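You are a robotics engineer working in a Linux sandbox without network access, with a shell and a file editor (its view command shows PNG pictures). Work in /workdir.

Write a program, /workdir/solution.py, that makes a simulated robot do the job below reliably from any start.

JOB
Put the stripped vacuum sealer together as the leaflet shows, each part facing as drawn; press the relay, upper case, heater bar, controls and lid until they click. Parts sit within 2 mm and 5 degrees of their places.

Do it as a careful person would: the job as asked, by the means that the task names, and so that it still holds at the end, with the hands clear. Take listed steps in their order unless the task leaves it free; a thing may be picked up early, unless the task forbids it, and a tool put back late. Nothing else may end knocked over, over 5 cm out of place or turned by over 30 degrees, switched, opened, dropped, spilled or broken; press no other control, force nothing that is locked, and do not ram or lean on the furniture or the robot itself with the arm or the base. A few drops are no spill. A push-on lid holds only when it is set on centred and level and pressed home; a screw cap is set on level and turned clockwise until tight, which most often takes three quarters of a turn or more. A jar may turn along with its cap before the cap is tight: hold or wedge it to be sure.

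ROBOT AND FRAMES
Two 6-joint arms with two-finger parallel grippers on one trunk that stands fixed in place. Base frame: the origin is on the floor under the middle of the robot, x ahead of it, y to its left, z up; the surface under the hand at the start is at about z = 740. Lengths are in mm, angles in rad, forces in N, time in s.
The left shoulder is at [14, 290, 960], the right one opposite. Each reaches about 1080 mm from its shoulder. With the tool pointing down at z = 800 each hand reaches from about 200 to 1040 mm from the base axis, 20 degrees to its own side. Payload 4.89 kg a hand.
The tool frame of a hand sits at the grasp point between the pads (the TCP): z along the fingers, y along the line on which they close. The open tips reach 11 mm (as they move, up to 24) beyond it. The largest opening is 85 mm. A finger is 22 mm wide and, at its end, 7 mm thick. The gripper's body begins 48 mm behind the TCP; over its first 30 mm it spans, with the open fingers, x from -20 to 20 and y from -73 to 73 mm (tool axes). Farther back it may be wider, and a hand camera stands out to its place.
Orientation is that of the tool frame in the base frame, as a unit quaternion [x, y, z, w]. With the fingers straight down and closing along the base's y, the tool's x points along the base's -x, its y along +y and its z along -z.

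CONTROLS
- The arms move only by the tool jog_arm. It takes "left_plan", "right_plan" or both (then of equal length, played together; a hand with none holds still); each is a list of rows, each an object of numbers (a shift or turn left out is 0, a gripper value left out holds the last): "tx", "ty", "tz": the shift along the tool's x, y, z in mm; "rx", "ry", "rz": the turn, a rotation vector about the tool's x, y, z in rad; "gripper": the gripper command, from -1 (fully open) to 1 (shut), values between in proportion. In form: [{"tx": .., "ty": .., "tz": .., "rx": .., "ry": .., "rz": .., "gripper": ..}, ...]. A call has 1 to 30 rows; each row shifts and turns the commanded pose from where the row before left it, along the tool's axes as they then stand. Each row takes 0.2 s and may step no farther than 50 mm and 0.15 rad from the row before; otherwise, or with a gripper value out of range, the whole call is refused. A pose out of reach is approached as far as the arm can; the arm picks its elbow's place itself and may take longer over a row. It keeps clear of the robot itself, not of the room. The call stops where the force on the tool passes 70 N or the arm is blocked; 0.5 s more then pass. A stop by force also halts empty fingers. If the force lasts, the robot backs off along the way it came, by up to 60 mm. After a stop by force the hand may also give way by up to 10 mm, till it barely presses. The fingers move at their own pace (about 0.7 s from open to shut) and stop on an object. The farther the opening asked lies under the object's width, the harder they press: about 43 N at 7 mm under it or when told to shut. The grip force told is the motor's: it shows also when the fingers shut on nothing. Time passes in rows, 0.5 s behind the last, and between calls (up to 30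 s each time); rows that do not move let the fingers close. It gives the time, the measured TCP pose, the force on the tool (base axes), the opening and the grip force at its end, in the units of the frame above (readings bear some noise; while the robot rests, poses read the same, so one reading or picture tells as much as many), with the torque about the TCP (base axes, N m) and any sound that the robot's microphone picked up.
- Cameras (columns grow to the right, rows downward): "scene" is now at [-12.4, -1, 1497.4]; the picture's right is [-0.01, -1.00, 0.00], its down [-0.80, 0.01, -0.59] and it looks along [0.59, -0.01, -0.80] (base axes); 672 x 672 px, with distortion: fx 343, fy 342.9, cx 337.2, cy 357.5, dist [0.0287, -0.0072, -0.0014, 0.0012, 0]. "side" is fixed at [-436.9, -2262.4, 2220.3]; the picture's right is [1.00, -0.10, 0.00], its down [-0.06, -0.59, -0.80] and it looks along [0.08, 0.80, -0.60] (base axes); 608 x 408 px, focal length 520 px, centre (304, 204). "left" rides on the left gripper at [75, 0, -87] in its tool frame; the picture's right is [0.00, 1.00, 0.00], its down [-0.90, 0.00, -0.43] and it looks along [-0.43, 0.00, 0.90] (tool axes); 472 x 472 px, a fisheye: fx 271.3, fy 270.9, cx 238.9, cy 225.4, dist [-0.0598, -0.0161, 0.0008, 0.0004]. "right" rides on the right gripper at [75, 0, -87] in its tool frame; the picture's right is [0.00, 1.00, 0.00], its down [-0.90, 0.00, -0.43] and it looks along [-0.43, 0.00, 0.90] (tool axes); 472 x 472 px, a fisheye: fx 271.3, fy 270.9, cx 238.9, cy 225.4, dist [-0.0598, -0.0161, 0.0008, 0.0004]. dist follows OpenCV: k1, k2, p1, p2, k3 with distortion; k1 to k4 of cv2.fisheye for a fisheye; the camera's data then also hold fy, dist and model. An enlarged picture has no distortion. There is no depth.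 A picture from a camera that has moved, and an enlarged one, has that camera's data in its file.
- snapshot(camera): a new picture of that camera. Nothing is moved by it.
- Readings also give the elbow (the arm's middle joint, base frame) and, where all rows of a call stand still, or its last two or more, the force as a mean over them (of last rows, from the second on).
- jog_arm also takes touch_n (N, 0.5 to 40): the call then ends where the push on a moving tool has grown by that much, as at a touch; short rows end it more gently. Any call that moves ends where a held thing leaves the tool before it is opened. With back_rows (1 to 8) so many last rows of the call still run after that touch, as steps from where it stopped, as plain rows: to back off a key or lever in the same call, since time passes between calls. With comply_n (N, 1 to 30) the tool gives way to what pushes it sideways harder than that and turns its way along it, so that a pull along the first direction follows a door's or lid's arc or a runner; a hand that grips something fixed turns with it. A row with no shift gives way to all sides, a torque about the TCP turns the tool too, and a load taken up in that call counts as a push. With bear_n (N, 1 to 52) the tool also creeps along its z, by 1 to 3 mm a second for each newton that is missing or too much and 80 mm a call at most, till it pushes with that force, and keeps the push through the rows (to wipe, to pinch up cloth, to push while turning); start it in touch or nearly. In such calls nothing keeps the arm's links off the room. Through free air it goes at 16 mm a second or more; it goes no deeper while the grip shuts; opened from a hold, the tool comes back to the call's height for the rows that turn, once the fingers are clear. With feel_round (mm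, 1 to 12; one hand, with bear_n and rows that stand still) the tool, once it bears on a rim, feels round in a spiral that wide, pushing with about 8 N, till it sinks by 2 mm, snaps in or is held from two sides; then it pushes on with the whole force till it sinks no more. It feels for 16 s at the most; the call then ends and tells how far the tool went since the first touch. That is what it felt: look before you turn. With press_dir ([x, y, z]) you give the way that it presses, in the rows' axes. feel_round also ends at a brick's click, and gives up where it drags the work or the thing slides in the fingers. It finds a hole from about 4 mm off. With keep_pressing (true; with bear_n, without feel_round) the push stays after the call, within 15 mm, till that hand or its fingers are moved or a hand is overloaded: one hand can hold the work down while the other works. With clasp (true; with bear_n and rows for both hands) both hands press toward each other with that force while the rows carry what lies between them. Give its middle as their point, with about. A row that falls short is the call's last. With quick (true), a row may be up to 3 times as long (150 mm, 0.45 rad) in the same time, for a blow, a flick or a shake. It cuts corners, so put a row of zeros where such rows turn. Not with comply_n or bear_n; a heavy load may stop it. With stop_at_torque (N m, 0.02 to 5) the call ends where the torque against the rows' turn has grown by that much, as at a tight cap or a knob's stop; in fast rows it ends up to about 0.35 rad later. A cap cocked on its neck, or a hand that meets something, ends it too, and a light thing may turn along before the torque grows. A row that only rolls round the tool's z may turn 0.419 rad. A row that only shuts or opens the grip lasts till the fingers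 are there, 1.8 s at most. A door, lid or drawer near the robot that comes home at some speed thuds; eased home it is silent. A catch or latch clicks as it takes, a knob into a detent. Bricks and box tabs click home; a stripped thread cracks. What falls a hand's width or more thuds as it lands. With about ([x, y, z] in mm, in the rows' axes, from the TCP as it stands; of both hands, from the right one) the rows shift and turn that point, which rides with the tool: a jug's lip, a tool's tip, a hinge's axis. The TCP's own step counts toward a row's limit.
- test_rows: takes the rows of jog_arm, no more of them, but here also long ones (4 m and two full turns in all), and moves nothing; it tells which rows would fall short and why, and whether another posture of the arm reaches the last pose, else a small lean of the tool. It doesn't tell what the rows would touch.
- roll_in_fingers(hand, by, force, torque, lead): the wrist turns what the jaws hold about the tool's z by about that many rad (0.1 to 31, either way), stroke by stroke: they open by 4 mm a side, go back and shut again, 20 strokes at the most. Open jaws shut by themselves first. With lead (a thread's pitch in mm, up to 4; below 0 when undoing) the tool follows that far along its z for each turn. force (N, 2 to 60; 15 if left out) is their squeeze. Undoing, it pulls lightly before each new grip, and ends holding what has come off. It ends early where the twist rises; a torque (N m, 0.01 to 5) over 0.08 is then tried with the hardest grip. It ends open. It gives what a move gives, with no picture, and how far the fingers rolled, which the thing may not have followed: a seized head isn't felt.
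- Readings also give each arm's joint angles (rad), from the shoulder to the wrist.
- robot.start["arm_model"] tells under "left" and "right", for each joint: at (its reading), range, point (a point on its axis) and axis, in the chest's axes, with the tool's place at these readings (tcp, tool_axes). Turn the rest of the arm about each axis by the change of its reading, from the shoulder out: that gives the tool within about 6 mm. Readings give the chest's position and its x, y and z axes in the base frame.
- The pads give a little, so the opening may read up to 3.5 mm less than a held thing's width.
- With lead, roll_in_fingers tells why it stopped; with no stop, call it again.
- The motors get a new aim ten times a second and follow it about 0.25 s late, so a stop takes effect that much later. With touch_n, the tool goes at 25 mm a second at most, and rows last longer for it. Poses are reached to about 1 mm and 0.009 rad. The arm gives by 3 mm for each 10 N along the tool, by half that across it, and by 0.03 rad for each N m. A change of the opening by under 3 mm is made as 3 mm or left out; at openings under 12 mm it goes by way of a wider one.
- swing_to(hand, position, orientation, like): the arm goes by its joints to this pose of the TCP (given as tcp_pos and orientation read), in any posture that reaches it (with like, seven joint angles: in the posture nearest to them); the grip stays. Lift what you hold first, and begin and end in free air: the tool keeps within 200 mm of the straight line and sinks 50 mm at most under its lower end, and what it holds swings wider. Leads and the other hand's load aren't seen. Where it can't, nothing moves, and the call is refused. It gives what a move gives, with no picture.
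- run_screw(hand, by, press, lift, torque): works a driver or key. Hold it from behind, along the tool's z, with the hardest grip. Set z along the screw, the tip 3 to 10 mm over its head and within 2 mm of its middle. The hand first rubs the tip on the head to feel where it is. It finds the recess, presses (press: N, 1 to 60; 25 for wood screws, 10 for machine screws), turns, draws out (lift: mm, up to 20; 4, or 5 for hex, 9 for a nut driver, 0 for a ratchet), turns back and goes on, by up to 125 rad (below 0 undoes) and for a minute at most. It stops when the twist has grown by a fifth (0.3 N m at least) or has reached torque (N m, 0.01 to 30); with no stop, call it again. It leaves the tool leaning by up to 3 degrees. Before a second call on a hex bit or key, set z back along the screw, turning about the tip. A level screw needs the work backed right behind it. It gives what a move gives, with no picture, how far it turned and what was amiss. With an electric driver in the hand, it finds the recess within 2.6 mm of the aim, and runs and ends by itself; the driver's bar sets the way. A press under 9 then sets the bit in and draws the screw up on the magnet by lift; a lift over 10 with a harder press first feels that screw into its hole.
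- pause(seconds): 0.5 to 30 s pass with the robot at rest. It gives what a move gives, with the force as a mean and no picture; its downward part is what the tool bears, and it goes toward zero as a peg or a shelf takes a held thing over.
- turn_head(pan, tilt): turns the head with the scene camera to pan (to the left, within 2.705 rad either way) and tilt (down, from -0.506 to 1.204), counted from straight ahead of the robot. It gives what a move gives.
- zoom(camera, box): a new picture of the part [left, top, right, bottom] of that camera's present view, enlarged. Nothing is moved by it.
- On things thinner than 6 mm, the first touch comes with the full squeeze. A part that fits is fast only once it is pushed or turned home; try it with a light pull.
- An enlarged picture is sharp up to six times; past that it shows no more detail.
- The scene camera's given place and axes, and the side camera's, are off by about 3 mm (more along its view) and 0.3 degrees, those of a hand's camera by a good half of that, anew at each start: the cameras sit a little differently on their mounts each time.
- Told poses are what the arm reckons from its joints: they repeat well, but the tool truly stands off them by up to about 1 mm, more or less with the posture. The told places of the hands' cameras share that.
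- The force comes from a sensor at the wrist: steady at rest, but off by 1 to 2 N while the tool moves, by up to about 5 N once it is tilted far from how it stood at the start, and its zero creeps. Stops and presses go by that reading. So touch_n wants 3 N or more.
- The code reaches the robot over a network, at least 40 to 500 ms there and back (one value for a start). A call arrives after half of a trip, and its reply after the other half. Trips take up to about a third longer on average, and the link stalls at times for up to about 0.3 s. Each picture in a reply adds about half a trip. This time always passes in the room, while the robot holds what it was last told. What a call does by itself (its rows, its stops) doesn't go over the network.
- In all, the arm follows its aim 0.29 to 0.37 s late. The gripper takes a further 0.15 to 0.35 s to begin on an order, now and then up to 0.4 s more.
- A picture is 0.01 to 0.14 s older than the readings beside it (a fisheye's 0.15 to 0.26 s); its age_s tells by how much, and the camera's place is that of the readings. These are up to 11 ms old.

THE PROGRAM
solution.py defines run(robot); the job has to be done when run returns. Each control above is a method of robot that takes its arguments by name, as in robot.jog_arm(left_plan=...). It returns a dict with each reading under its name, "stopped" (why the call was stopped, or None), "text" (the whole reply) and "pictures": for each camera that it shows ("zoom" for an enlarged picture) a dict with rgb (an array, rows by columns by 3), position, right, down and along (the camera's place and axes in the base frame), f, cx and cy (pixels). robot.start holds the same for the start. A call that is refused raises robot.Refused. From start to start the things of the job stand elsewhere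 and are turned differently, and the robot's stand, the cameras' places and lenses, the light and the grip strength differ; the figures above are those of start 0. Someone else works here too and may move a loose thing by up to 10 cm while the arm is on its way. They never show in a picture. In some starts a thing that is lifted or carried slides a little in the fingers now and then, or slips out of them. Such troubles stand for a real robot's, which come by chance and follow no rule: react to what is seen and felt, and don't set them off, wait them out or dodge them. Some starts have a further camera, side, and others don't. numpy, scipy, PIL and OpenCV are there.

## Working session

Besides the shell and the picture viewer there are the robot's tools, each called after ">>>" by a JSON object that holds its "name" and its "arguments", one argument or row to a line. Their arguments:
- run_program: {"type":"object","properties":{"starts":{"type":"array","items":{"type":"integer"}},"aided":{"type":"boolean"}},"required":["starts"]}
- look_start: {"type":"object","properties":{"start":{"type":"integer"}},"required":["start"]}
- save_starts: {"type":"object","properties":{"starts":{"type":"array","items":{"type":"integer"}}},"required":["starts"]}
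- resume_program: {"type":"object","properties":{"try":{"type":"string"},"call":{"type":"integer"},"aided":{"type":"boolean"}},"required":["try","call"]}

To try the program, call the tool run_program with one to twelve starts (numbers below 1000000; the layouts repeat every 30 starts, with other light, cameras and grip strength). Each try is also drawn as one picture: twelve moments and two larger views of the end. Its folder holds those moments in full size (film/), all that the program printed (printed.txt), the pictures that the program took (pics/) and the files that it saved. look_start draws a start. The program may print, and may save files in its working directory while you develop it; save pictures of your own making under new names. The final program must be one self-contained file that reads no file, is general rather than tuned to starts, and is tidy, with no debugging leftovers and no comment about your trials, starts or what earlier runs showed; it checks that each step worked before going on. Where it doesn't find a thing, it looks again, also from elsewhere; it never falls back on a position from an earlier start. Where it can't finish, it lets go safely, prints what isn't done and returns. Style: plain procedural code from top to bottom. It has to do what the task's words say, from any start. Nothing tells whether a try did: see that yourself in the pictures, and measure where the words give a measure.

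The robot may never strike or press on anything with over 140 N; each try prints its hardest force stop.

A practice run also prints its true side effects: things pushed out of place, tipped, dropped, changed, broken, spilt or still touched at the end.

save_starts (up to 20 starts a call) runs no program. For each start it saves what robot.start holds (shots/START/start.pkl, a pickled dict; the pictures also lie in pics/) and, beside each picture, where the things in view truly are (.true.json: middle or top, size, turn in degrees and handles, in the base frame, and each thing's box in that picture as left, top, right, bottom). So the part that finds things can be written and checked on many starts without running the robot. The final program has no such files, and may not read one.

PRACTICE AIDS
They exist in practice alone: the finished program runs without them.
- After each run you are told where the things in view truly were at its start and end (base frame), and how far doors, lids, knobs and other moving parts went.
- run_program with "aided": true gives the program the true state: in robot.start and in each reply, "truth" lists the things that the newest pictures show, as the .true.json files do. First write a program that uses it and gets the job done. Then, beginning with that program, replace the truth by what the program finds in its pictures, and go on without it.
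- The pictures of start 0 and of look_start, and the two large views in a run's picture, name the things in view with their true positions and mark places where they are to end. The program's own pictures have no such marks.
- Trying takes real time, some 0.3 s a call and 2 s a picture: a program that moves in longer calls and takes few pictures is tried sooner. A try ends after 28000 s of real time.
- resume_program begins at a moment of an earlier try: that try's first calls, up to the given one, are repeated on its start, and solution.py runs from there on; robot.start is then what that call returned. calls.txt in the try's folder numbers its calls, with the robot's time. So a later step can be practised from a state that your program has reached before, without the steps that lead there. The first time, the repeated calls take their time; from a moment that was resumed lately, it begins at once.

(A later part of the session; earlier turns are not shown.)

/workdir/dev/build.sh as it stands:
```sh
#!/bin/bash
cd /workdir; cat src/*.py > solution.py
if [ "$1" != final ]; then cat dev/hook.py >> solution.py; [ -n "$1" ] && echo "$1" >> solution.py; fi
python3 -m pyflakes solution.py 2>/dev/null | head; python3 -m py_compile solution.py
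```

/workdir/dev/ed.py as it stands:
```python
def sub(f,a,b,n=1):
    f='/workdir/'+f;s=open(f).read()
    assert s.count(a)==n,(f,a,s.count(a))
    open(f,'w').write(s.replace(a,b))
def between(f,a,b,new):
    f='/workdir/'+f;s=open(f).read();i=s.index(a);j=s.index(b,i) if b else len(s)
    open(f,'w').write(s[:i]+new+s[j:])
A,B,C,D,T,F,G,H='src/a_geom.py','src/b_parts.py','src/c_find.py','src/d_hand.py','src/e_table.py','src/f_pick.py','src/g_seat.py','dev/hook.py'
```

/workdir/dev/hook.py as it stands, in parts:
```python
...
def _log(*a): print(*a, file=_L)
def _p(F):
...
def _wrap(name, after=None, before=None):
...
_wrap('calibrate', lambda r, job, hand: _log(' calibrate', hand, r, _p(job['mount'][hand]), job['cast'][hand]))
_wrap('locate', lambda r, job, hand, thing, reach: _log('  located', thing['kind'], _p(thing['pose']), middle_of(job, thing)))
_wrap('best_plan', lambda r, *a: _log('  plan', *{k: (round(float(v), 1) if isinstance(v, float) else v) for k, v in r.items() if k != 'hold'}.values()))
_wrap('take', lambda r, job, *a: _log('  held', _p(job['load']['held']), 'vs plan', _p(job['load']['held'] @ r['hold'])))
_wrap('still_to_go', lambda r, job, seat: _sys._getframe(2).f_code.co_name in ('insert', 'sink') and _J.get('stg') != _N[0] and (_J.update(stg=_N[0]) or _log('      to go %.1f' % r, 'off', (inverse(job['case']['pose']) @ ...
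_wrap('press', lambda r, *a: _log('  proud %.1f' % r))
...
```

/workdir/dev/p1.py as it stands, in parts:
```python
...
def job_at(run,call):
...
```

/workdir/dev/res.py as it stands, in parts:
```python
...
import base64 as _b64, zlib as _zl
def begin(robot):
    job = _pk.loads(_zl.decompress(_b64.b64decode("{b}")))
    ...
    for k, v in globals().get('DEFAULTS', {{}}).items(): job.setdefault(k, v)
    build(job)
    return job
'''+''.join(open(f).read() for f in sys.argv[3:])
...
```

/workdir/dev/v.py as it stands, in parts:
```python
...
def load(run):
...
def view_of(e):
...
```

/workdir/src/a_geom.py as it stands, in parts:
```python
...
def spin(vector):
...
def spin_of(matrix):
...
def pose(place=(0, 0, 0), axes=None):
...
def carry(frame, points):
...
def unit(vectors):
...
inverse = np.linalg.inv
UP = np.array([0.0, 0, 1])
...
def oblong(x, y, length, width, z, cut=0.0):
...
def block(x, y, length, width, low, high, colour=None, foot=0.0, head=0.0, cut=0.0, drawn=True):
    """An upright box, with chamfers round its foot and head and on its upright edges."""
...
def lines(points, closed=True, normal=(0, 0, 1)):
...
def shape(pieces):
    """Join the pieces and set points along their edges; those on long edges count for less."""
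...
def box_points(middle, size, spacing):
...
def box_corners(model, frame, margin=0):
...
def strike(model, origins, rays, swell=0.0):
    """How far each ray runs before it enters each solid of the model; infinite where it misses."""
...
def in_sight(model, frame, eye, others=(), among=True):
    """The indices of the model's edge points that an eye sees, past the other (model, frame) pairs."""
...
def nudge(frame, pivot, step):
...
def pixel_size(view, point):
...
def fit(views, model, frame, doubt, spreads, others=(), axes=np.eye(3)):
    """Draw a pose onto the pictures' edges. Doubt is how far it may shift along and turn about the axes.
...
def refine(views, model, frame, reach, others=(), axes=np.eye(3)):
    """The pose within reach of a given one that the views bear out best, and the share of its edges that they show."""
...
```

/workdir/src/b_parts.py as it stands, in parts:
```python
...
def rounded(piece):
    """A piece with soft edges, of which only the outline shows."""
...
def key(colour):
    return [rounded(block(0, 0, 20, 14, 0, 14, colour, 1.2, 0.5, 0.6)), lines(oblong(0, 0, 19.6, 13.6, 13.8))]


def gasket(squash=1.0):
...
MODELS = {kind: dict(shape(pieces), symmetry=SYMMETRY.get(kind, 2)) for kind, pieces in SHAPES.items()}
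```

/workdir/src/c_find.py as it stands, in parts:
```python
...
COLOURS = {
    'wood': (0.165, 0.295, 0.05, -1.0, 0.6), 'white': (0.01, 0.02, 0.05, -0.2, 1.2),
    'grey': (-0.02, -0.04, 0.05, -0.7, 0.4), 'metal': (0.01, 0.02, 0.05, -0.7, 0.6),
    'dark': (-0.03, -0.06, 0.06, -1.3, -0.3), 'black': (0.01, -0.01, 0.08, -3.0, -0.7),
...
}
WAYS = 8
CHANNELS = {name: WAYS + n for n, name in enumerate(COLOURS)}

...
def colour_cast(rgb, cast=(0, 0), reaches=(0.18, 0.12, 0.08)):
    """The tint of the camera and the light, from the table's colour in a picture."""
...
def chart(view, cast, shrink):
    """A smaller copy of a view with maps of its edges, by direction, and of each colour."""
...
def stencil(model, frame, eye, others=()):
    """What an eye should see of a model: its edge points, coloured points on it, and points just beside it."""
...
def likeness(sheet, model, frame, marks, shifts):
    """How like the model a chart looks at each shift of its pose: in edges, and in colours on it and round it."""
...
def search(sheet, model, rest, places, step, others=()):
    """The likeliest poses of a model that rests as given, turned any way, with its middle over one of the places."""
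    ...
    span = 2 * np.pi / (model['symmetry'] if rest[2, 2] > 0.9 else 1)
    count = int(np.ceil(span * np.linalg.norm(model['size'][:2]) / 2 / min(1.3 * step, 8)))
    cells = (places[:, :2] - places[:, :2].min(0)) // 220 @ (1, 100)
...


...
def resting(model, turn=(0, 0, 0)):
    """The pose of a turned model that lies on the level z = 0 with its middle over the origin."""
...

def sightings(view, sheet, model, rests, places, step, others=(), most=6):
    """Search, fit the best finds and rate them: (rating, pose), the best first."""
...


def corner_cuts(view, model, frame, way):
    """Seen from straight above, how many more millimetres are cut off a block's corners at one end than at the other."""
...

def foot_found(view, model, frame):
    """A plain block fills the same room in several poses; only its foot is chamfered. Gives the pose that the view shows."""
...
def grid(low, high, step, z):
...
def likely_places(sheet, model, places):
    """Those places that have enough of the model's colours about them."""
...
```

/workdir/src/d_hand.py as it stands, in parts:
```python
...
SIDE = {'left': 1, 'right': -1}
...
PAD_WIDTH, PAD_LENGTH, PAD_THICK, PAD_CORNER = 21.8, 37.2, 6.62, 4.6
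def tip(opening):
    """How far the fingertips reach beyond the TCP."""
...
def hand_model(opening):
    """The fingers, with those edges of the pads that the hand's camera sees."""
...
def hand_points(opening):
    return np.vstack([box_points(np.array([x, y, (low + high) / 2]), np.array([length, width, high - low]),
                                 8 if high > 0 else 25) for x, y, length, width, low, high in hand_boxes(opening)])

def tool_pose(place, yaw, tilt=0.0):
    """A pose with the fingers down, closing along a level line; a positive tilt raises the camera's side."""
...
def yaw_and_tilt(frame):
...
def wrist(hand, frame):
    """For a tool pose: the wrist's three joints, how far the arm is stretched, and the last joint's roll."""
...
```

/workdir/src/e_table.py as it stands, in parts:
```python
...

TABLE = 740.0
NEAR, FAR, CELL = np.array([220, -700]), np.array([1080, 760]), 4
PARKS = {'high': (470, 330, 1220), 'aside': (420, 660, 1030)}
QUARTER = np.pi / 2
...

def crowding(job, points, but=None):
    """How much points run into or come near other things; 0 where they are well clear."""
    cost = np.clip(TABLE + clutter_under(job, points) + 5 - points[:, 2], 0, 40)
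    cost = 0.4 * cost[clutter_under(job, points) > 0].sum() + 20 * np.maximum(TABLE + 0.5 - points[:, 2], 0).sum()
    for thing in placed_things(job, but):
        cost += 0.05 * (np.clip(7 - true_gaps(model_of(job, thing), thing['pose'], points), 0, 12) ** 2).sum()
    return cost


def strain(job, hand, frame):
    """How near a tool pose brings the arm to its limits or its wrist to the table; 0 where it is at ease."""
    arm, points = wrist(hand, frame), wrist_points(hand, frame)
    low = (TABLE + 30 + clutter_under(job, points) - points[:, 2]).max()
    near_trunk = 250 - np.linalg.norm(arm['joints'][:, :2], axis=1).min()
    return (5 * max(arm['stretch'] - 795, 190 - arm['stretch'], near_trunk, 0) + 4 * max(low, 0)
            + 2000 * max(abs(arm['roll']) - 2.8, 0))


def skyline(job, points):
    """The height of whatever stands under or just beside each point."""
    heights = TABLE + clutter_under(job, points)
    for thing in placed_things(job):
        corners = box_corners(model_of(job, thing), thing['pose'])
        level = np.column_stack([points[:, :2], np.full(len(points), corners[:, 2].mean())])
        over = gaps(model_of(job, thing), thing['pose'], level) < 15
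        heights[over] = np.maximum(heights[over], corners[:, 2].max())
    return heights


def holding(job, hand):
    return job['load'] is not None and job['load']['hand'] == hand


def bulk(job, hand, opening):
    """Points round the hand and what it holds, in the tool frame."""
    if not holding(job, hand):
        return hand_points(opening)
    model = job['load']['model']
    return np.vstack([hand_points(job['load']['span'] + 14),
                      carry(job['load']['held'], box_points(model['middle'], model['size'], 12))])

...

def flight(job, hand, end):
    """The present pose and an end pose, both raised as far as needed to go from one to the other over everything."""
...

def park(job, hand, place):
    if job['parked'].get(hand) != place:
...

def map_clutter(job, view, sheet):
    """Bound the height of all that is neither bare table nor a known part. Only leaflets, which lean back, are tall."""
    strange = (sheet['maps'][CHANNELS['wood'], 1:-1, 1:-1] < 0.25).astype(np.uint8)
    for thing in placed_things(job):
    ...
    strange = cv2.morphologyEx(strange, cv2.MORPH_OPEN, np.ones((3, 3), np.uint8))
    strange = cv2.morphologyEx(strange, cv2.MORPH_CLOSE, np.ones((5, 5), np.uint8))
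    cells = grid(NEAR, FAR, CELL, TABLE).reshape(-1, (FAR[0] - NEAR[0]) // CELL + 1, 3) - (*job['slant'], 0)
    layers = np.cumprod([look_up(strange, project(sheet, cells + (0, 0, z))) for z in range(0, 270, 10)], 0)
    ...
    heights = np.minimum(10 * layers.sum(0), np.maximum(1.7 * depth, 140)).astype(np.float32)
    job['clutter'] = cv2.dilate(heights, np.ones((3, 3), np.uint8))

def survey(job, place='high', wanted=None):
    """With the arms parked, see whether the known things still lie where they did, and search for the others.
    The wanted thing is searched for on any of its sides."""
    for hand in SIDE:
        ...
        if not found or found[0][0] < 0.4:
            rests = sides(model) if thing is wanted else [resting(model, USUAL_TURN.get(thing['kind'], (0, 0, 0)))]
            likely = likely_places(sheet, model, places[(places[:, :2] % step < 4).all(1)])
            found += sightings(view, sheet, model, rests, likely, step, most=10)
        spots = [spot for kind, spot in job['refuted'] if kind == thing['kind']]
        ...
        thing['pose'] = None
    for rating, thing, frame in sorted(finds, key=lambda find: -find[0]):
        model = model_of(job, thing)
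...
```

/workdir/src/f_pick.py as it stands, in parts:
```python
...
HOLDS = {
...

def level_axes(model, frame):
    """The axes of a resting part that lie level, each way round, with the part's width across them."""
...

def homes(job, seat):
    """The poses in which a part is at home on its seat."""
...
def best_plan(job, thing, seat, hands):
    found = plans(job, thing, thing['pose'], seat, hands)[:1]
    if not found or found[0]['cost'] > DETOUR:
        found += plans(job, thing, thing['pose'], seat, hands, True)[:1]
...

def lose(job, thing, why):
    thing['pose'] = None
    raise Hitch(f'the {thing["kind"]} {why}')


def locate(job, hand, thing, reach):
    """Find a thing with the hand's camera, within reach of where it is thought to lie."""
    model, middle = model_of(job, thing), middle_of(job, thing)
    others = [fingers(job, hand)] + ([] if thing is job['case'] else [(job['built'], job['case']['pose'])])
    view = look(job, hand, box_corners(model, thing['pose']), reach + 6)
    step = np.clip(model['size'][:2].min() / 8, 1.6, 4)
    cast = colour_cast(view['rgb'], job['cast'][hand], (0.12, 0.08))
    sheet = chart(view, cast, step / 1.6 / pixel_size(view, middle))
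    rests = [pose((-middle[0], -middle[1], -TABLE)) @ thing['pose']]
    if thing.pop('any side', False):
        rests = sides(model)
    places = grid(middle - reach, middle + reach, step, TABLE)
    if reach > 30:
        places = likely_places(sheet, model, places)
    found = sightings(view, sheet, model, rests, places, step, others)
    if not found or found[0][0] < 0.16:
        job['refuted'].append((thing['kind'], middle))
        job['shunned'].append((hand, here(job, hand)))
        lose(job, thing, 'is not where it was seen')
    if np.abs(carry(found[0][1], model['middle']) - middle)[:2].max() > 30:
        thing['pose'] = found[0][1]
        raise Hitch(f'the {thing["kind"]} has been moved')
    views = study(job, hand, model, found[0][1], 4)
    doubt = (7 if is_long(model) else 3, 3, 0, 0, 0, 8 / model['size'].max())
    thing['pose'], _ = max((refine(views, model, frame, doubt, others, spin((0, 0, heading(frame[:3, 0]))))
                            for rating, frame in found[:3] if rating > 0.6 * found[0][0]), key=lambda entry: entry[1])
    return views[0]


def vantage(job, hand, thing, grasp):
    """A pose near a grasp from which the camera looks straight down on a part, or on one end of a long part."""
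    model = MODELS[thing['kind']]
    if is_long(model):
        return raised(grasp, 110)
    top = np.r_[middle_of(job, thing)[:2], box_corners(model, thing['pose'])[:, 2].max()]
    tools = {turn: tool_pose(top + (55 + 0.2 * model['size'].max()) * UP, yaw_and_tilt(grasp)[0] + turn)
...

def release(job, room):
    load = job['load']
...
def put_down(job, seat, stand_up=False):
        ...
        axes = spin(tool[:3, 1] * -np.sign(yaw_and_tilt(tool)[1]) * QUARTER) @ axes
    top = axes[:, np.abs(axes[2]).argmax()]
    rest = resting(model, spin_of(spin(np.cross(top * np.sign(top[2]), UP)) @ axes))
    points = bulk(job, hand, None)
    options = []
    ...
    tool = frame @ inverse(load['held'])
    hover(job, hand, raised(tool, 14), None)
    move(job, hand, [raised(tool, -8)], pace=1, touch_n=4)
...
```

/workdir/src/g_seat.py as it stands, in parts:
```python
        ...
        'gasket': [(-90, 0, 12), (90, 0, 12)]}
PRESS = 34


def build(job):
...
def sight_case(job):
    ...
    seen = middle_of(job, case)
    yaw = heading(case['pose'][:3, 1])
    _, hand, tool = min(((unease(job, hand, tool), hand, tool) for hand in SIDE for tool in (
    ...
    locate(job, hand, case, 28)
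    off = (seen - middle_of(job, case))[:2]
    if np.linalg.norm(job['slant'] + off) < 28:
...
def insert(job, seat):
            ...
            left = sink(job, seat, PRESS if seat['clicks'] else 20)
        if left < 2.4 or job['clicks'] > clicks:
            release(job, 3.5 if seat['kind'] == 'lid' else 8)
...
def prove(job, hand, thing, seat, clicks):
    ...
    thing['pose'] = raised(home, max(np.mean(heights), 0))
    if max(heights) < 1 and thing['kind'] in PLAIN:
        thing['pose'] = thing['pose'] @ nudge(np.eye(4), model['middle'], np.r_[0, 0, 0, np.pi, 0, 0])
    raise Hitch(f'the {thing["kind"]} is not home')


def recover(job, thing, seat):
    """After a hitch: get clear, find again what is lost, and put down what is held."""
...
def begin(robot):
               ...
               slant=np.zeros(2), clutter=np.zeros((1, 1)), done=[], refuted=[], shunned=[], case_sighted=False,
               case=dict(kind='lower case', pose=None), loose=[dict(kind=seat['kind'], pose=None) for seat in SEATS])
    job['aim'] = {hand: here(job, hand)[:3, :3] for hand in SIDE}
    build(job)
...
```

View /workdir/pics/m.png

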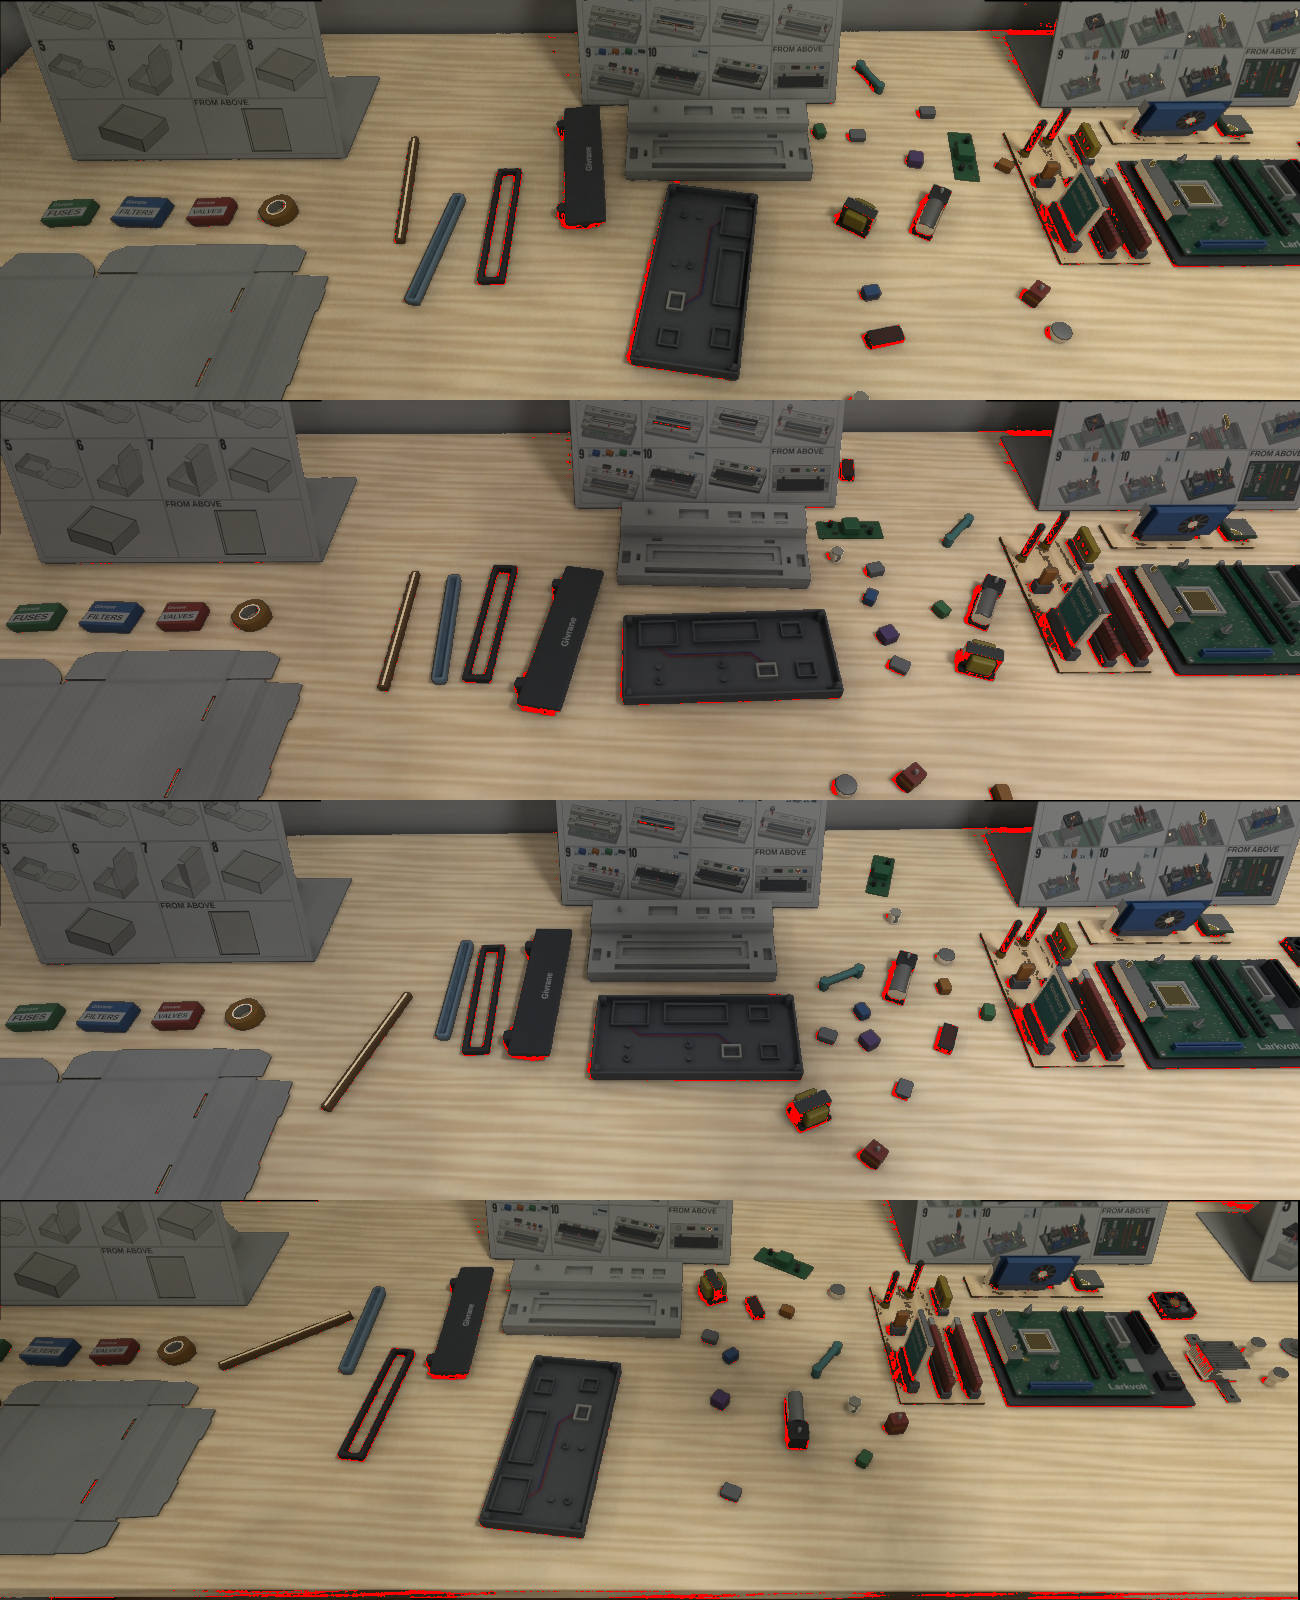

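```bash
cd /workdir && cp -r src src_016 && cd dev && cat > /tmp/e1.py <<'E'
from ed import *
# ---- parts
sub(B,"""    return [rounded(block(0, 0, 20, 14, 0, 14, colour, 1.2, 0.5, 0.6)), lines(oblong(0, 0, 19.6, 13.6, 13.8))]""",
"""    top = np.array(oblong(0, 0, 19.6, 13.6, 13.8))
    return [rounded(block(0, 0, 20, 14, 0, 14, colour, 1.2, 0.5, 0.6))] + [
        lines([start, end], False, unit(np.cross(end - start, UP))) for start, end in zip(top, np.roll(top, -1, 0))]""")
# ---- find
sub(C,"""    'wood': (0.165, 0.295, 0.05, -1.0, 0.6), 'white': (0.01, 0.02, 0.05, -0.2, 1.2),
""","""    'wood': (0.165, 0.295, 0.05, -1.0, 0.6), 'lit wood': (0.165, 0.295, 0.05, -0.3, 0.6),
    'white': (0.01, 0.02, 0.05, -0.2, 1.2),
""")
sub(C,"np.linalg.norm(model['size'][:2]) / 2 / min","np.linalg.norm(np.abs(rest[:2, :3]) @ model['size']) / 2 / min")
between(C,"def sightings","def corner_cuts",'''def levelled(model, frame):
    """The pose turned about the model's middle till its nearest side is level."""
    top = frame[:3, np.abs(frame[2, :3]).argmax()]
    top = top * np.sign(top[2])
    turn = unit(np.cross(top, UP)) * np.arccos(min(top[2], 1))
    return nudge(frame, carry(frame, model['middle']), np.r_[0, 0, 0, turn])


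def sightings(view, sheet, model, rests, places, step, others=(), most=6):
    """Search, fit the best finds and rate them: (rating, pose), the best first.
    A part that is off the table may lean. Of two poses that both fit, the one that explains more edges wins."""
    rough = sorted((find for rest in rests for find in search(sheet, model, rest, places, step, others)),
                   key=lambda entry: -entry[0])
    found = []
    for _, frame in rough[:most]:
        free = 1 if carry(frame, model['corners'])[:, 2].min() > TABLE + 2 else 1e-4
        frame, merit = fit([view], model, frame, (5, 5, 4 * free, 0.15 * free, 0.15 * free, 0.2), step * np.array(
            [0.6, 0.5, 0.35, 0.25, 0.15, 0.08, 0.05]), others)
        eye = view['frame'][:3, 3]
        colours = likeness(sheet, model, frame, stencil(model, frame, eye, others), np.zeros((1, 3)))[1, 0]
        found.append((merit * colours, model['weight'][in_sight(model, frame, eye)].sum(), levelled(model, frame)))
    richest = max((edges for _, edges, _ in found), default=1)
    return sorted(((rating * (edges / richest) ** 0.2, frame) for rating, edges, frame in found),
                  key=lambda entry: -entry[0])


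''')
sub(C,"WAYS = 8\n","TABLE = 740.0\nWAYS = 8\n")
sub(T,"TABLE = 740.0\n","")
sub(D,"8 if high > 0 else 25)","8 if high > 0 else 18)")
# ---- table
between(T,"def crowding","def skyline",'''def crowding(job, points, but=None):
    """How much points run into or come near other things; 0 where they are well clear."""
    clutter = clutter_under(job, points)
    cost = 0.25 * np.clip(TABLE + clutter + 5 - points[:, 2], 0, 40)[clutter > 0].sum()
    cost += 20 * np.maximum(TABLE + 0.5 - points[:, 2], 0).sum()
    for thing in placed_things(job, but):
        gap = true_gaps(model_of(job, thing), thing['pose'], points)
        cost += 0.025 * (np.clip(7 - gap, 0, 7) ** 2).sum() + 30 * np.clip(2.5 - gap.min(), 0, 4)
    return cost


def strain(job, hand, frame):
    """How near a tool pose brings the arm to its limits, to the robot itself or to the table; 0 where it is at ease."""
    arm, points = wrist(hand, frame), wrist_points(hand, frame)
    low = (TABLE + 30 + clutter_under(job, points) - points[:, 2]).max()
    near_trunk = 250 - np.linalg.norm(arm['joints'][:, :2], axis=1).min()
    near_other_arm = 210 - np.linalg.norm(frame[:2, 3] - (168, -334 * SIDE[hand]))
    return (5 * max(arm['stretch'] - 795, 174 - arm['stretch'], near_trunk, near_other_arm, 0) + 4 * max(low, 0)
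            + 2000 * max(abs(arm['roll']) - 2.8, 0))


def perched(job, thing):
    """Whether a part lies on another thing, so that its height and lean are unsure."""
    model = MODELS[thing['kind']]
    points = carry(thing['pose'], box_points(model['middle'], model['size'], 10)) * (1, 1, 0) + (TABLE + 4) * UP
    return box_corners(model, thing['pose'])[:, 2].min() > TABLE + 2 or any(
        gaps(model_of(job, other), other['pose'], points).min() < -3 for other in placed_things(job, thing))


def landing_places(job, thing, places, eye):
    """Where lines of sight to places on the table first meet something that a fallen part may lie on."""
    rays, reach = unit(places - eye), np.linalg.norm(places - eye, axis=1)
    for other in placed_things(job, thing):
        model, frame = model_of(job, other), other['pose']
        for first in range(0, len(places) * is_long(model), 1000):
            some = slice(first, first + 1000)
            hits = strike(model, carry(inverse(frame), eye)[None], rays[some] @ frame[:3, :3])
            reach[some] = np.minimum(reach[some], hits.min(1))
    places = eye + reach[:, None] * rays
    for seat in job['done']:
        if seat['kind'] == thing['kind'] and job['case']['pose'] is not None:
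            places = places[np.linalg.norm((places - carry(job['case']['pose'], seat['place']))[:, :2], axis=1) > 18]
    return places


''')
sub(T,"CHANNELS['wood'], 1:-1","CHANNELS['lit wood'], 1:-1")
sub(T,"""    strange = cv2.morphologyEx(strange, cv2.MORPH_CLOSE, np.ones((5, 5), np.uint8))
""","""    strange = cv2.dilate(cv2.morphologyEx(strange, cv2.MORPH_CLOSE, np.ones((5, 5), np.uint8)), None)
""")
sub(T,"cv2.dilate(heights, np.ones((3, 3), np.uint8))","cv2.dilate(heights, cv2.getStructuringElement(cv2.MORPH_ELLIPSE, (5, 5)))")
sub(T,"""            rests = sides(model) if thing is wanted else [resting(model, USUAL_TURN.get(thing['kind'], (0, 0, 0)))]
            likely = likely_places(sheet, model, places[(places[:, :2] % step < 4).all(1)])
""","""            rests = [resting(model, USUAL_TURN.get(thing['kind'], (0, 0, 0)))]
            likely = likely_places(sheet, model, places[(places[:, :2] % step < 4).all(1)])
            if thing is wanted:
                rests, likely = sides(model), landing_places(job, thing, likely, view['frame'][:3, 3])
""")
between(T,"    for rating, thing, frame in sorted(finds","    map_clutter(job, view, sheet)",'''    for rating, thing, frame in sorted(finds, key=lambda find: (find[1] is wanted, -find[0])):
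        model = model_of(job, thing)
        middle = carry(frame, model['middle'])
        taken = any(min(gaps(model_of(job, other), other['pose'], middle), gaps(model, frame, middle_of(job, other))) < 3
                    for other in placed_things(job) if not (thing is wanted and is_long(model_of(job, other))))
        if thing['pose'] is None and rating > 0.2 and not taken:
            thing.update(pose=frame, rating=rating)
''')
sub(T,"The wanted thing is searched for on any of its sides.","The wanted thing is searched for on any of its sides, and on top of other things.")
# ---- grasps
between(F,"def level_axes","def homes",'''def level_ways(model, frame):
    """The level axes of a resting part, each way round, across which the fingers can span it."""
    axes = [k for k in range(3) if abs(frame[2, k]) < 0.5]
    return [s * unit(frame[:3, k] * (1, 1, 0)) for k, other in (axes, axes[::-1]) for s in (-1, 1)
            if model['size'][other] < 74]


def centred_grasp(model, frame, tips, yaw, tilt):
    """A grasp that is centred on what lies between the pads, with the width of that."""
    tool = tool_pose(tips, yaw, tilt)
    x, y, _ = carry(inverse(tool) @ frame, model['points']).T
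    y = y[np.abs(x) < PAD_WIDTH / 2]
    return tool @ pose((0, (y.min() + y.max()) / 2, -tip(np.ptp(y)))), round(np.ptp(y), 1)


def seating_grasps(kind, frame):
    return [(frame @ grasp_pose((x, y, z), (quarters + flip) * QUARTER, 0, span), span)
            for x, y, z, quarters, span in HOLDS[kind] for flip in (0, 2)]


def turning_grasps(kind, frame):
    """Slanted grasps from which a quarter turn of the hand about its closing line stands the part up.
    Where there are none, the turn sets it on another side or on its flat end, from which there are."""
    model, grasps = MODELS[kind], []
    middle, ways = carry(frame, model['middle']), level_ways(model, frame)
    for way in [way for way in ways if way @ frame[:3, 2] > 0.7] or [
            way for way in ways if model['symmetry'] > 1 or way @ frame[:3, 0] < 0.7]:
        foot, low = (box_corners(model, frame) @ np.column_stack([way, UP])).min(0)
        for yaw, tilt in ((heading(-way), -0.62), (heading(way), QUARTER - 0.62)):
            sine, cosine = abs(np.sin(tilt)), np.cos(tilt)
            out = max(foot + 1.2 + PAD_WIDTH / 2 * cosine - middle @ way, -6 * sine)
            up = max(low + 1.2 + PAD_WIDTH / 2 * sine - middle[2], -6 * cosine)
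            grasps.append(centred_grasp(model, frame, middle + out * way + up * UP, yaw, tilt))
    return grasps


def fetching_grasps(kind, frame):
    """Any grasps, leaning ones too, by which the part can be brought to a better place."""
    model = MODELS[kind]
    middle, low = carry(frame, model['middle']), box_corners(model, frame)[:, 2].min() + 1.5
    holds = seating_grasps(kind, frame) if upright(frame) else [
        centred_grasp(model, frame, middle - depth * UP, heading(way), 0)
        for way in level_ways(model, frame) for depth in (3, -1)]
    grasps = []
    for tool, span in holds:
        x, y, z = carry(tool, (0, 0, tip(span)))
        for tilt in (0, -0.4, 0.4, -0.7, 0.7):
            tips = (x, y, max(z - 3 * abs(tilt), low + PAD_WIDTH / 2 * abs(np.sin(tilt))))
            grasps.append((grasp_pose(tips, yaw_and_tilt(tool)[0], tilt, span), span))
    return grasps


def unease(job, hand, tool):
    """What speaks against a tool pose: strain, reaching across, and earlier mishaps near it."""
    mishaps = [(np.linalg.norm((frame - tool)[:2, 3]), np.trace(frame[:3, :3].T @ tool[:3, :3]) > 2.9)
               for other, frame in job['shunned'] if other == hand]
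    return (max(strain(job, hand, tool), strain(job, hand, raised(tool, 70)))
            + sum(6 * (apart < 120) + 30 * (apart < 40 and parallel) for apart, parallel in mishaps)
            + 0.02 * max(100 - SIDE[hand] * tool[1, 3], 0) + abs(wrist(hand, tool)['roll']))


''')
sub(F,"""    found = plans(job, thing, thing['pose'], seat, hands)[:1]
""","""    found = [] if perched(job, thing) else plans(job, thing, thing['pose'], seat, hands)[:1]
""")
between(F,"def lose","def release",'''def lose(job, thing, why):
    thing['pose'] = None
    raise Hitch(f'the {thing["kind"]} {why}')


def locate(job, hand, thing, reach, any_side=False):
    """Find a thing with the hand's camera, within reach of where it is thought to lie."""
    model, middle = model_of(job, thing), middle_of(job, thing)
    others = [fingers(job, hand)] + ([] if thing is job['case'] else [(job['built'], job['case']['pose'])])
    view = look(job, hand, box_corners(model, thing['pose']), reach + 6)
    eye, step = view['frame'][:3, 3], np.clip(model['size'][:2].min() / 8, 1.6, 4)
    cast = colour_cast(view['rgb'], job['cast'][hand], (0.12, 0.08))
    sheet = chart(view, cast, step / 1.6 / pixel_size(view, middle))
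    rests = [pose((-middle[0], -middle[1], -TABLE)) @ thing['pose']]
    places = grid(middle - reach, middle + reach, step, TABLE)
    if reach > 30:
        places = likely_places(sheet, model, places)
    if any_side:
        rests, places = sides(model), landing_places(job, thing, places, eye)
    found = sightings(view, sheet, model, rests, places, step, others, 4 + 2 * len(rests))
    if not found or found[0][0] < 0.16:
        job['refuted'].append((thing['kind'], middle))
        lose(job, thing, 'is not where it was seen')
    thing['pose'] = found[0][1]
    if np.abs(middle_of(job, thing) - middle)[:2].max() > 30:
        raise Hitch(f'the {thing["kind"]} lies elsewhere')
    views = study(job, hand, model, thing['pose'], 4)
    doubt = (7 if is_long(model) else 3, 3, 0, 0, 0, 8 / model['size'].max())
    fits = [(*refine(views, model, frame, doubt, others, spin((0, 0, heading(frame[:3, 0])))), rating)
            for rating, frame in found[:3] if rating > 0.6 * found[0][0]]
    thing['pose'] = max(fits, key=lambda entry: entry[1] + any_side * entry[2])[0]
    return views[0]


def overlook(job, spot, yaw):
    """Bring the hand that is best placed high over a spot; tells which hand it is."""
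    _, hand, tool = min(((unease(job, hand, tool), hand, tool) for hand in SIDE for tool in (
        tool_pose(spot + 170 * UP, yaw + flip) for flip in (0, np.pi))), key=lambda option: option[0])
    hover(job, hand, flight(job, hand, tool)[1])
    return hand


def vantage(job, hand, thing, grasp):
    """A pose near a grasp from which the camera looks straight down on a part, or along a long part."""
    model, yaw = MODELS[thing['kind']], yaw_and_tilt(grasp)[0]
    top = np.r_[middle_of(job, thing)[:2], box_corners(model, thing['pose'])[:, 2].max()]
    if is_long(model) and upright(thing['pose']):
        return raised(grasp, 110)
    tools = {turn: tool_pose(top + (55 + 0.2 * model['size'].max()) * UP, yaw + turn)
             @ pose(-job['mount'][hand][:3, 3] * (1, 1, 0)) for turn in np.arange(-6, 6) * np.pi / 6}
    if is_long(model):
        tools = {turn: tool_pose(top + 110 * UP, yaw + turn) for turn in (-QUARTER, QUARTER)}
    return tools[min(tools, key=lambda turn: unease(job, hand, tools[turn]) + 2 * abs(turn)
                     + crowding(job, carry(raised(tools[turn], -10), hand_points(70))))]


def examine(job, hand, thing, grasp):
    """Look at a part from near by, to know its place and which side is its foot."""
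    model = MODELS[thing['kind']]
    hover(job, hand, vantage(job, hand, thing, grasp))
    view = locate(job, hand, thing, 45 if thing['strayed'] or model['size'][0] > 60 else 20, thing['strayed'])
    if thing['kind'] in PLAIN and not perched(job, thing):
        aside = (middle_of(job, thing) - view['frame'][:3, 3]) * (1, 1, 0)
        if np.linalg.norm(aside) > 4:
            travel(job, hand, [pose(aside) @ aimed(job, hand)], settle=True)
            view = locate(job, hand, thing, 8, thing['strayed'])
        thing['pose'] = foot_found(view, model, thing['pose'])


def gripped(job):
    """The held part's pose."""
    return here(job, job['load']['hand']) @ job['load']['held']


def close_on(job, thing, plan):
    """Grip a part and note how it sits in the fingers."""
    hand, tool, span, unsure = plan['hand'], thing['pose'] @ plan['hold'], plan['span'], perched(job, thing)
    hover(job, hand, raised(tool, 6 * unsure), plan['opening'], 40)
    if unsure:
        move(job, hand, [raised(tool, -1)], pace=1, touch_n=4)
    grip(job, hand, max(span - SQUEEZE.get(thing['kind'], 10 + 4 * unsure), 0))
    if not -4.8 - 4 * unsure < width(job, hand) - span < 2.5 + 4 * unsure or width(job, hand) < 5:
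        grip(job, hand, plan['opening'])
        raise Hitch(f'the fingers missed the {thing["kind"]}')
    model = shape(gasket(width(job, hand) / 36)) if thing['kind'] == 'gasket' else MODELS[thing['kind']]
    tool = here(job, hand)
    slip = inverse(tool) @ thing['pose'] @ plan['hold']
    squared = tool @ pose(slip[:3, 3] * (1, 0, 1), spin(spin_of(slip) * (0, 1, 0))) @ inverse(plan['hold'])
    frame, _ = refine(study(job, hand, model, squared, 4 + 8 * unsure), model, squared,
                      (3 + 3 * unsure, 0.8, 8 * unsure, 0, 0.3 * unsure, 0.012),
                      [fingers(job, hand), (job['built'], job['case']['pose'])], spin((0, 0, yaw_and_tilt(tool)[0])))
    job['load'] = dict(plan, thing=thing, model=model, held=inverse(tool) @ frame, width=width(job, hand))
    thing['pose'] = None
    if unsure:
        travel(job, hand, [raised(aimed(job, hand), 60)], pace=10)


def take(job, thing, seat):
    """Take up a part in the best way that is open; a way that fails is shunned from then on."""
    plan = best_plan(job, thing, seat, SIDE)
    hand, tool = plan['hand'], thing['pose'] @ plan['hold']
    try:
        if not thing.pop('on end', False):
            examine(job, hand, thing, tool)
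            plan = best_plan(job, thing, seat, [hand])
            tool = thing['pose'] @ plan['hold']
        close_on(job, thing, plan)
    except Hitch:
        job['shunned'].append((hand, tool))
        raise
    job['searches'] = 0
    return plan


''')
sub(F,"""    top = axes[:, np.abs(axes[2]).argmax()]
    rest = resting(model, spin_of(spin(np.cross(top * np.sign(top[2]), UP)) @ axes))
""","""    rest = resting(model, spin_of(levelled(model, pose(axes=axes))))
""")
between(F,"    hover(job, hand, raised(tool, 14), None)",None,'''    hover(job, hand, raised(tool, 14), None, 16 * thing['strayed'])
    move(job, hand, [raised(tool, -12)], pace=1, touch_n=4)
    release(job, 14)
    thing['pose'] = pose(np.r_[middle_of(job, thing)[:2] - carry(frame, model['middle'])[:2], 0]) @ frame
    thing['on end'] = np.abs(frame[2, :3]) @ model['size'] > 80
    shift(job, hand, 45 * UP)
''')
# ---- seats
between(G,"    yaw = heading(case['pose'][:3, 1])","    off = (seen","""    locate(job, overlook(job, seen, heading(case['pose'][:3, 1])), case, 28)
""")
sub(G,"        if left < 2.4 or job['clicks'] > clicks:","        if left < (seat['depth'] - 2 if attempt else 2.4) or job['clicks'] > clicks:")
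between(G,"def recover","def begin",'''def search_again(job, thing):
    """Search for a lost part: by turns with the head's camera, and with a hand's where the head's may not see it."""
    spots = [thing['last'], job['case']['pose'][:3, 3], *LOOKOUTS]
    while thing['pose'] is None and job['case']['pose'] is not None and job['searches'] < 2 * len(spots):
        number, by_hand = divmod(job['searches'], 2)
        job['searches'] += 1
        if not by_hand:
            survey(job, 'aside' if number % 2 else 'high', thing)
        elif spots[number] is not None:
            spot = np.r_[spots[number][:2], TABLE]
            hand = overlook(job, spot + 50 * UP, 0)
            thing['pose'] = pose(spot) @ resting(MODELS[thing['kind']])
            locate(job, hand, thing, 150, True)


def recover(job, thing, seat):
    """After a hitch: get clear, find again what is lost, and put down what is held."""
    for hand in SIDE:
        if not job['parked'].get(hand):
            shift(job, hand, UP * max(TABLE + 150 - here(job, hand)[2, 3], 0))
    if job['load'] and width(job, job['load']['hand']) < job['load']['width'] - 1.5:
        thing['last'] = gripped(job)[:3, 3]
        job.update(load=None, shunned=[], refuted=[])
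    for place in ('high', 'aside', 'high'):
        if job['case']['pose'] is None:
            survey(job, place)
    if job['case']['pose'] is None:
        return
    if job['load']:
        put_down(job, seat)
    elif thing['pose'] is None:
        thing['strayed'] = True
        search_again(job, thing)


def fit_part(job, seat):
    """Fetch, stand up and fit one part, starting afresh after each hitch; tells whether it is in."""
    thing = max((thing for thing in job['loose'] if thing['kind'] == seat['kind']),
                key=lambda thing: thing['pose'] is not None)
    job.update(shunned=[], refuted=[], searches=0)
    hitched = False
    for _ in range(20):
        try:
            if hitched or thing['pose'] is None or job['case']['pose'] is None:
                hitched = False
                recover(job, thing, seat)
            if thing['pose'] is None or job['case']['pose'] is None:
                return False
            if not job['case_sighted']:
                sight_case(job)
            plan = take(job, thing, seat)
            if plan['purpose'] != 'seat':
                put_down(job, seat, plan['purpose'] == 'turn')
                continue
            clicks = job['clicks']
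            insert(job, seat)
            prove(job, plan['hand'], thing, seat, clicks)
            job['loose'] = [other for other in job['loose'] if other is not thing]
            job['done'].append(seat)
            build(job)
            return True
        except Hitch as hitch:
            print(f'{hitch}; trying again')
            hitched = True
    return False


''')
sub(G,"""               case=dict(kind='lower case', pose=None), loose=[dict(kind=seat['kind'], pose=None) for seat in SEATS])""",
"""               case=dict(kind='lower case', pose=None),
               loose=[dict(kind=seat['kind'], pose=None, last=None, strayed=False) for seat in SEATS])""")
sub(G,"PRESS = 34\n","PRESS = 34\nLOOKOUTS = [(x, y) for x in (740, 460) for y in (-250, 250)]\n")
sub(T,"    map_clutter(job, view, sheet)\n","    map_clutter(job, view, sheet)\n    job['case_sighted'] = False\n")
sub(F,"""def lose(job, thing, why):
    thing['pose'] = None""","""def lose(job, thing, why):
    if not thing['strayed']:
        thing['last'] = middle_of(job, thing)
    thing['pose'] = None""")
sub(G,"case=dict(kind='lower case', pose=None),","case=dict(kind='lower case', pose=None, strayed=False),")
sub(G,"""    if max(heights) < 1 and thing['kind'] in PLAIN:
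        thing['pose'] = thing['pose'] @ nudge(np.eye(4), model['middle'], np.r_[0, 0, 0, np.pi, 0, 0])
""","""    thing['strayed'] = True
""")
sub(H,"_wrap('locate', lambda r, job, hand, thing, reach:","_wrap('locate', lambda r, job, hand, thing, *a:")
sub(H,"_wrap('take', lambda r, job, *a: _log('  held', _p(job['load']['held']), 'vs plan', _p(job['load']['held'] @ r['hold'])))",
"_wrap('take', lambda r, job, *a: _log('  held', _p(job['load']['held']), 'vs plan', _p(job['load']['held'] @ r['hold'])))\n_wrap('put_down', lambda r, job, seat, *a: _log('  put down'))")
sub('dev/res.py',"    build(job)\n    return job","    for t in [job['case'], *job['loose']]: t.setdefault('strayed', False); t.setdefault('last', None)\n    build(job)\n    return job")
E
python3 -c "import sys;sys.path.insert(0,'.');exec(open('/tmp/e1.py').read())" && ./build.sh && cat x1.py t1.py; grep -h "left the tool" ../runs/016*/log.txt | cut -c1-260
```

```text
def _run(robot):
    job = begin(robot)
    seat = SEATS[len(job['done'])]
    job['shunned'], job['refuted'] = [], []
    thing = [t for t in job['loose'] if t['kind'] == seat['kind']][0]
    plan = take(job, thing, seat); hand = plan['hand']
    bring_over(job, seat)
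    line_up(job, seat)
    def off(): 
        o = inverse(job['case']['pose']) @ gripped(job)
        return '(%.1f %.1f z%.1f yaw%.1f)' % (*(o[:3, 3] - seat['place']), np.degrees(wrap(2 * heading(o[:3, 0])) / 2))
    for dx, dy, dr in [(0,0,0),(.5,0,0),(-.5,0,0),(1,0,0),(-1,0,0),(2,0,0),(-2,0,0),(0,1,0),(0,-1,0),(0,2,0),(0,0,.5),(0,0,-1),(-2,-1.5,.5),(2,1.5,-.5)]:
        tool = seated_tool(job, seat)
        c = job['case']['pose']
        aim = raised(nudge(tool, tool[:3, 3], np.r_[c[:3, :3] @ (dx, dy, 0), 0, 0, np.radians(dr)]), 8)
        travel(job, hand, [aim], pace=4, settle=True)
        trim(job, hand, aim, job['load']['held'][:3, 3], settle=True)
        s = 'try %s from %s' % ((dx, dy, dr), off())
        left = sink(job, seat, 10); s += ' sink ' + off()
        if left > 1:
            jog(job, hand, [{}] * 3, bear_n=12, feel_round=3); s += ' feel ' + off() + ' ' + ' '.join(l for l in job['read']['text'].split('\n') if not l.startswith(('left_', 'right_', 't:', 'chest', 'head')))[:150]
        print(s)
        travel(job, hand, [raised(aimed(job, hand), 12 - still_to_go(job, seat))], pace=4, settle=True)
        line_up(job, seat)
# in-hand truth: held part's true centre in the tool frame over the views
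from v import *
for d in sorted(glob.glob(f'/workdir/runs/{sys.argv[1]}*')):
    V=pickle.load(open(d+'/log.pkl','rb'))['views'];print('#',d[-10:]);base=None
    for e in V:
        who,k=e['tag'].split(':')
        if who not in('take','bring_over','line_up') or not e['truth']: continue
        T=e['tool'];ts=[t for t in e['truth'] if NM.get(t['name'])==k and np.linalg.norm(np.array(t['centre'])-T[:3,3])<70]
        if not ts: continue
        t=ts[0];p=carry(inverse(T),t['centre']);yw=np.degrees(wrap(2*(np.radians(t['yaw'])-yaw_and_tilt(T)[0]))/2)
        if who=='take': base=p,t['tilt'];shown=0;continue
        if base is not None and (np.abs(p-base[0]).max()>1.8 or abs(t['tilt']-base[1])>2.5): print(e['id'],e['tag'],'moved',p-base[0],'tilt',base[1],t['tilt']);base=p,t['tilt']
   #70 t164 r n13  -> [ 539.5 -129.   832.6] y8.3 t0.2 F[-0.3, 0.4, 0.3] w26.0/0 stopped in row 9 (right hand): the held thing left the tool; the commanded pose is now the measured one
   #275 t617 l n16  -> [646.  503.4 857. ] y-44.7 t0.0 F[-0.3, 0.9, -0.1] w0.0/29 stopped in row 5 (left hand): the held thing left the tool; the commanded pose is now the measured one
   #51 t112 r n15  -> [ 720.7 -247.3  833.5] y19.0 t-0.0 F[0.2, -0.1, -0.2] w17.7/0 stopped in row 4 (right hand): the held thing left the tool; the commanded pose is now the measured one
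```

```bash
cd /workdir/dev && cat > /tmp/e2.py <<'E'
from ed import *
between(T,"def flight","def park",'''def safe_height(job, hand, frame):
    """How high the TCP has to be at a pose for the hand, its load and the wrist to pass over everything."""
    swept = np.vstack([carry(frame, bulk(job, hand, 70)), wrist_points(hand, frame)])
    return frame[2, 3] + (skyline(job, swept) - swept[:, 2]).max() + (12 if holding(job, hand) else 25)


def flight(job, hand, end):
    """The present pose and an end pose, both raised as far as needed to go from one to the other over everything."""
    start = aimed(job, hand)
    level = max(safe_height(job, hand, frame) for frame in [start, *between(hand, start, end, 25, 0.25)])
    return [raised(frame, max(level - frame[2, 3], 0)) for frame in (start, end)]


''')
sub(F,"    hover(job, hand, flight(job, hand, tool)[1])\n","    hover(job, hand, raised(tool, max(safe_height(job, hand, tool) - tool[2, 3], 0)))\n")
E
python3 -c "import sys;sys.path.insert(0,'.');exec(open('/tmp/e2.py').read())" && ./build.sh
cat > a1.py <<'E'
# any-side locate on stored views
import lib
from p1 import *
G_=lib.__dict__
for d in sorted(glob.glob(f'/workdir/runs/{sys.argv[1]}*')):
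    run=d.split('/')[-1];L=load(run);V=L['views'];out=[]
    for e in V:
        if not e['tag'].startswith('locate') or not e['fits'] or not V[e['id']-1]['tag'].startswith('locate') or V[e['id']-1]['fits']: continue
        nm,f0,ref,m,who=max(e['fits'],key=lambda f:f[3])
        if nm=='built' or (len(sys.argv)>2 and nm not in sys.argv[2].split(',')): continue
        call=max(c for c in L['states'] if c<=e['call']);j=job_at(run,call);j['refuted']=[]
        if not j['case_sighted']: j['case']['pose']=max(V[6]['fits'],key=lambda f:f[3])[2]
        vs=[view_of(V[e['id']-1]),view_of(e)]+([view_of(V[e['id']+1])] if is_long(MODELS[nm]) else [])
        G_['look']=lambda *a:vs.pop(0)
        G_['fingers']=lambda *a:(hand_model(e['width']),e['tool'])
        G_['study']=lambda *a:list(vs)
        th=[t for t in j['loose'] if t['kind']==nm][0];th.update(pose=ref,strayed=True)
        for t in j['loose']:
            if t is not th and t['kind']==nm: t['pose']=None
        t0=time.time();keep={}
        _s=lib.__dict__.setdefault('_s0',sightings)
        def sg(*a):
            r=_s(*a);keep['r']=r;return r
        G_['sightings']=sg
        try:
            v=locate(j,e['hand'],th,45,True)
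            same=np.abs(np.ptp(box_corners(MODELS[nm],th['pose'])-0,axis=0)-np.ptp(box_corners(MODELS[nm],ref),axis=0)).max()<1.5
            dot=th['pose'][:3,2]@ref[:3,2]
            r=keep['r'];alt=[x for x,f in r if f[:3,2]@r[0][1][:3,2]<.7]
            out.append('%s %s%.0f/%.0f%s'%(nm.split()[0],'' if dot>.9 else '!FLIP ' if ref[2,2]>.9 and th['pose'][2,2]<-.9 else '!side ' if same else '!WRONG ',100*r[0][0],100*max(alt+[0]),'(%.0fs)'%(time.time()-t0) if time.time()-t0>6 else ''))
        except Hitch as h: out.append('!!'+str(h))
    print(run,', '.join(out),flush=True)
E
(python3 a1.py 016_start4; python3 a1.py 016_start8) > /tmp/o1 2>&1 & (python3 a1.py 016_start5; python3 a1.py 016_start6) > /tmp/o2 2>&1; wait; cat /tmp/o1 /tmp/o2
```

```text
016_start4 valve 78/20, pump 46/33, transformer 45/18, pipe !FLIP 84/83, filter 75/47, filter 77/39, relay 78/69, relay 66/57, relay 76/59, board 60/14, upper 42/0, tray 79/68, heater 44/33, heater 45/34, gasket 68/0, gasket 67/0, knob 55/45, knob 51/43, catch 55/45, catch 52/44, catch 55/46, catch 44/40, catch 44/40, catch 61/49, catch 60/43, catch 54/51, catch 46/40, blue 79/79, blue 76/69, orange 71/66, orange 77/66, green 82/81, green 68/67, display 27/9, lid 60/0
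016_start8 valve 80/24, pump 47/27, pump 49/29, pump 48/25, transformer 36/15, pipe 75/74, filter 80/50, filter 76/50, relay 79/62, relay 76/62, relay 77/63, relay 76/61, board 31/22, upper 72/0, tray 80/69, heater 46/30, gasket 45/0, knob 58/42, catch 50/38, catch 55/44, catch 45/40, catch 52/49, catch 58/54, catch 56/45, catch 49/38, blue 77/76, orange 79/76, green !FLIP 81/76, display 36/13, lid 66/0
016_start5 valve 76/19, pump 34/20, transformer 34/16, pipe !FLIP 79/79, filter 83/47, relay 79/60, relay 76/59, board 52/20, board 62/25, upper 72/0, tray 75/65, heater 36/33, gasket 69/0, knob 62/45, catch 59/43, catch 53/47, catch 38/34, catch !FLIP 34/32, catch 58/50, catch 46/46, blue 66/65, orange 70/65, green 76/74, display 38/10, lid 63/0
016_start6 valve 79/21, pump 46/26, transformer 34/15, transformer 39/17, pipe !FLIP 81/77, pipe !FLIP 78/78, filter 77/48, relay 78/63, relay 72/57, board 58/23, upper 52/0, tray 75/62, heater 52/34, gasket 59/0, knob 49/41, catch 62/48, catch 55/43, catch 59/46, catch 53/41, catch 53/41, catch 44/38, catch 61/51, catch 50/40, blue 73/73, orange !side 64/62, orange !side 60/55, orange 75/70, green !FLIP 80/78, green 74/65, display 33/9, lid 61/0
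```

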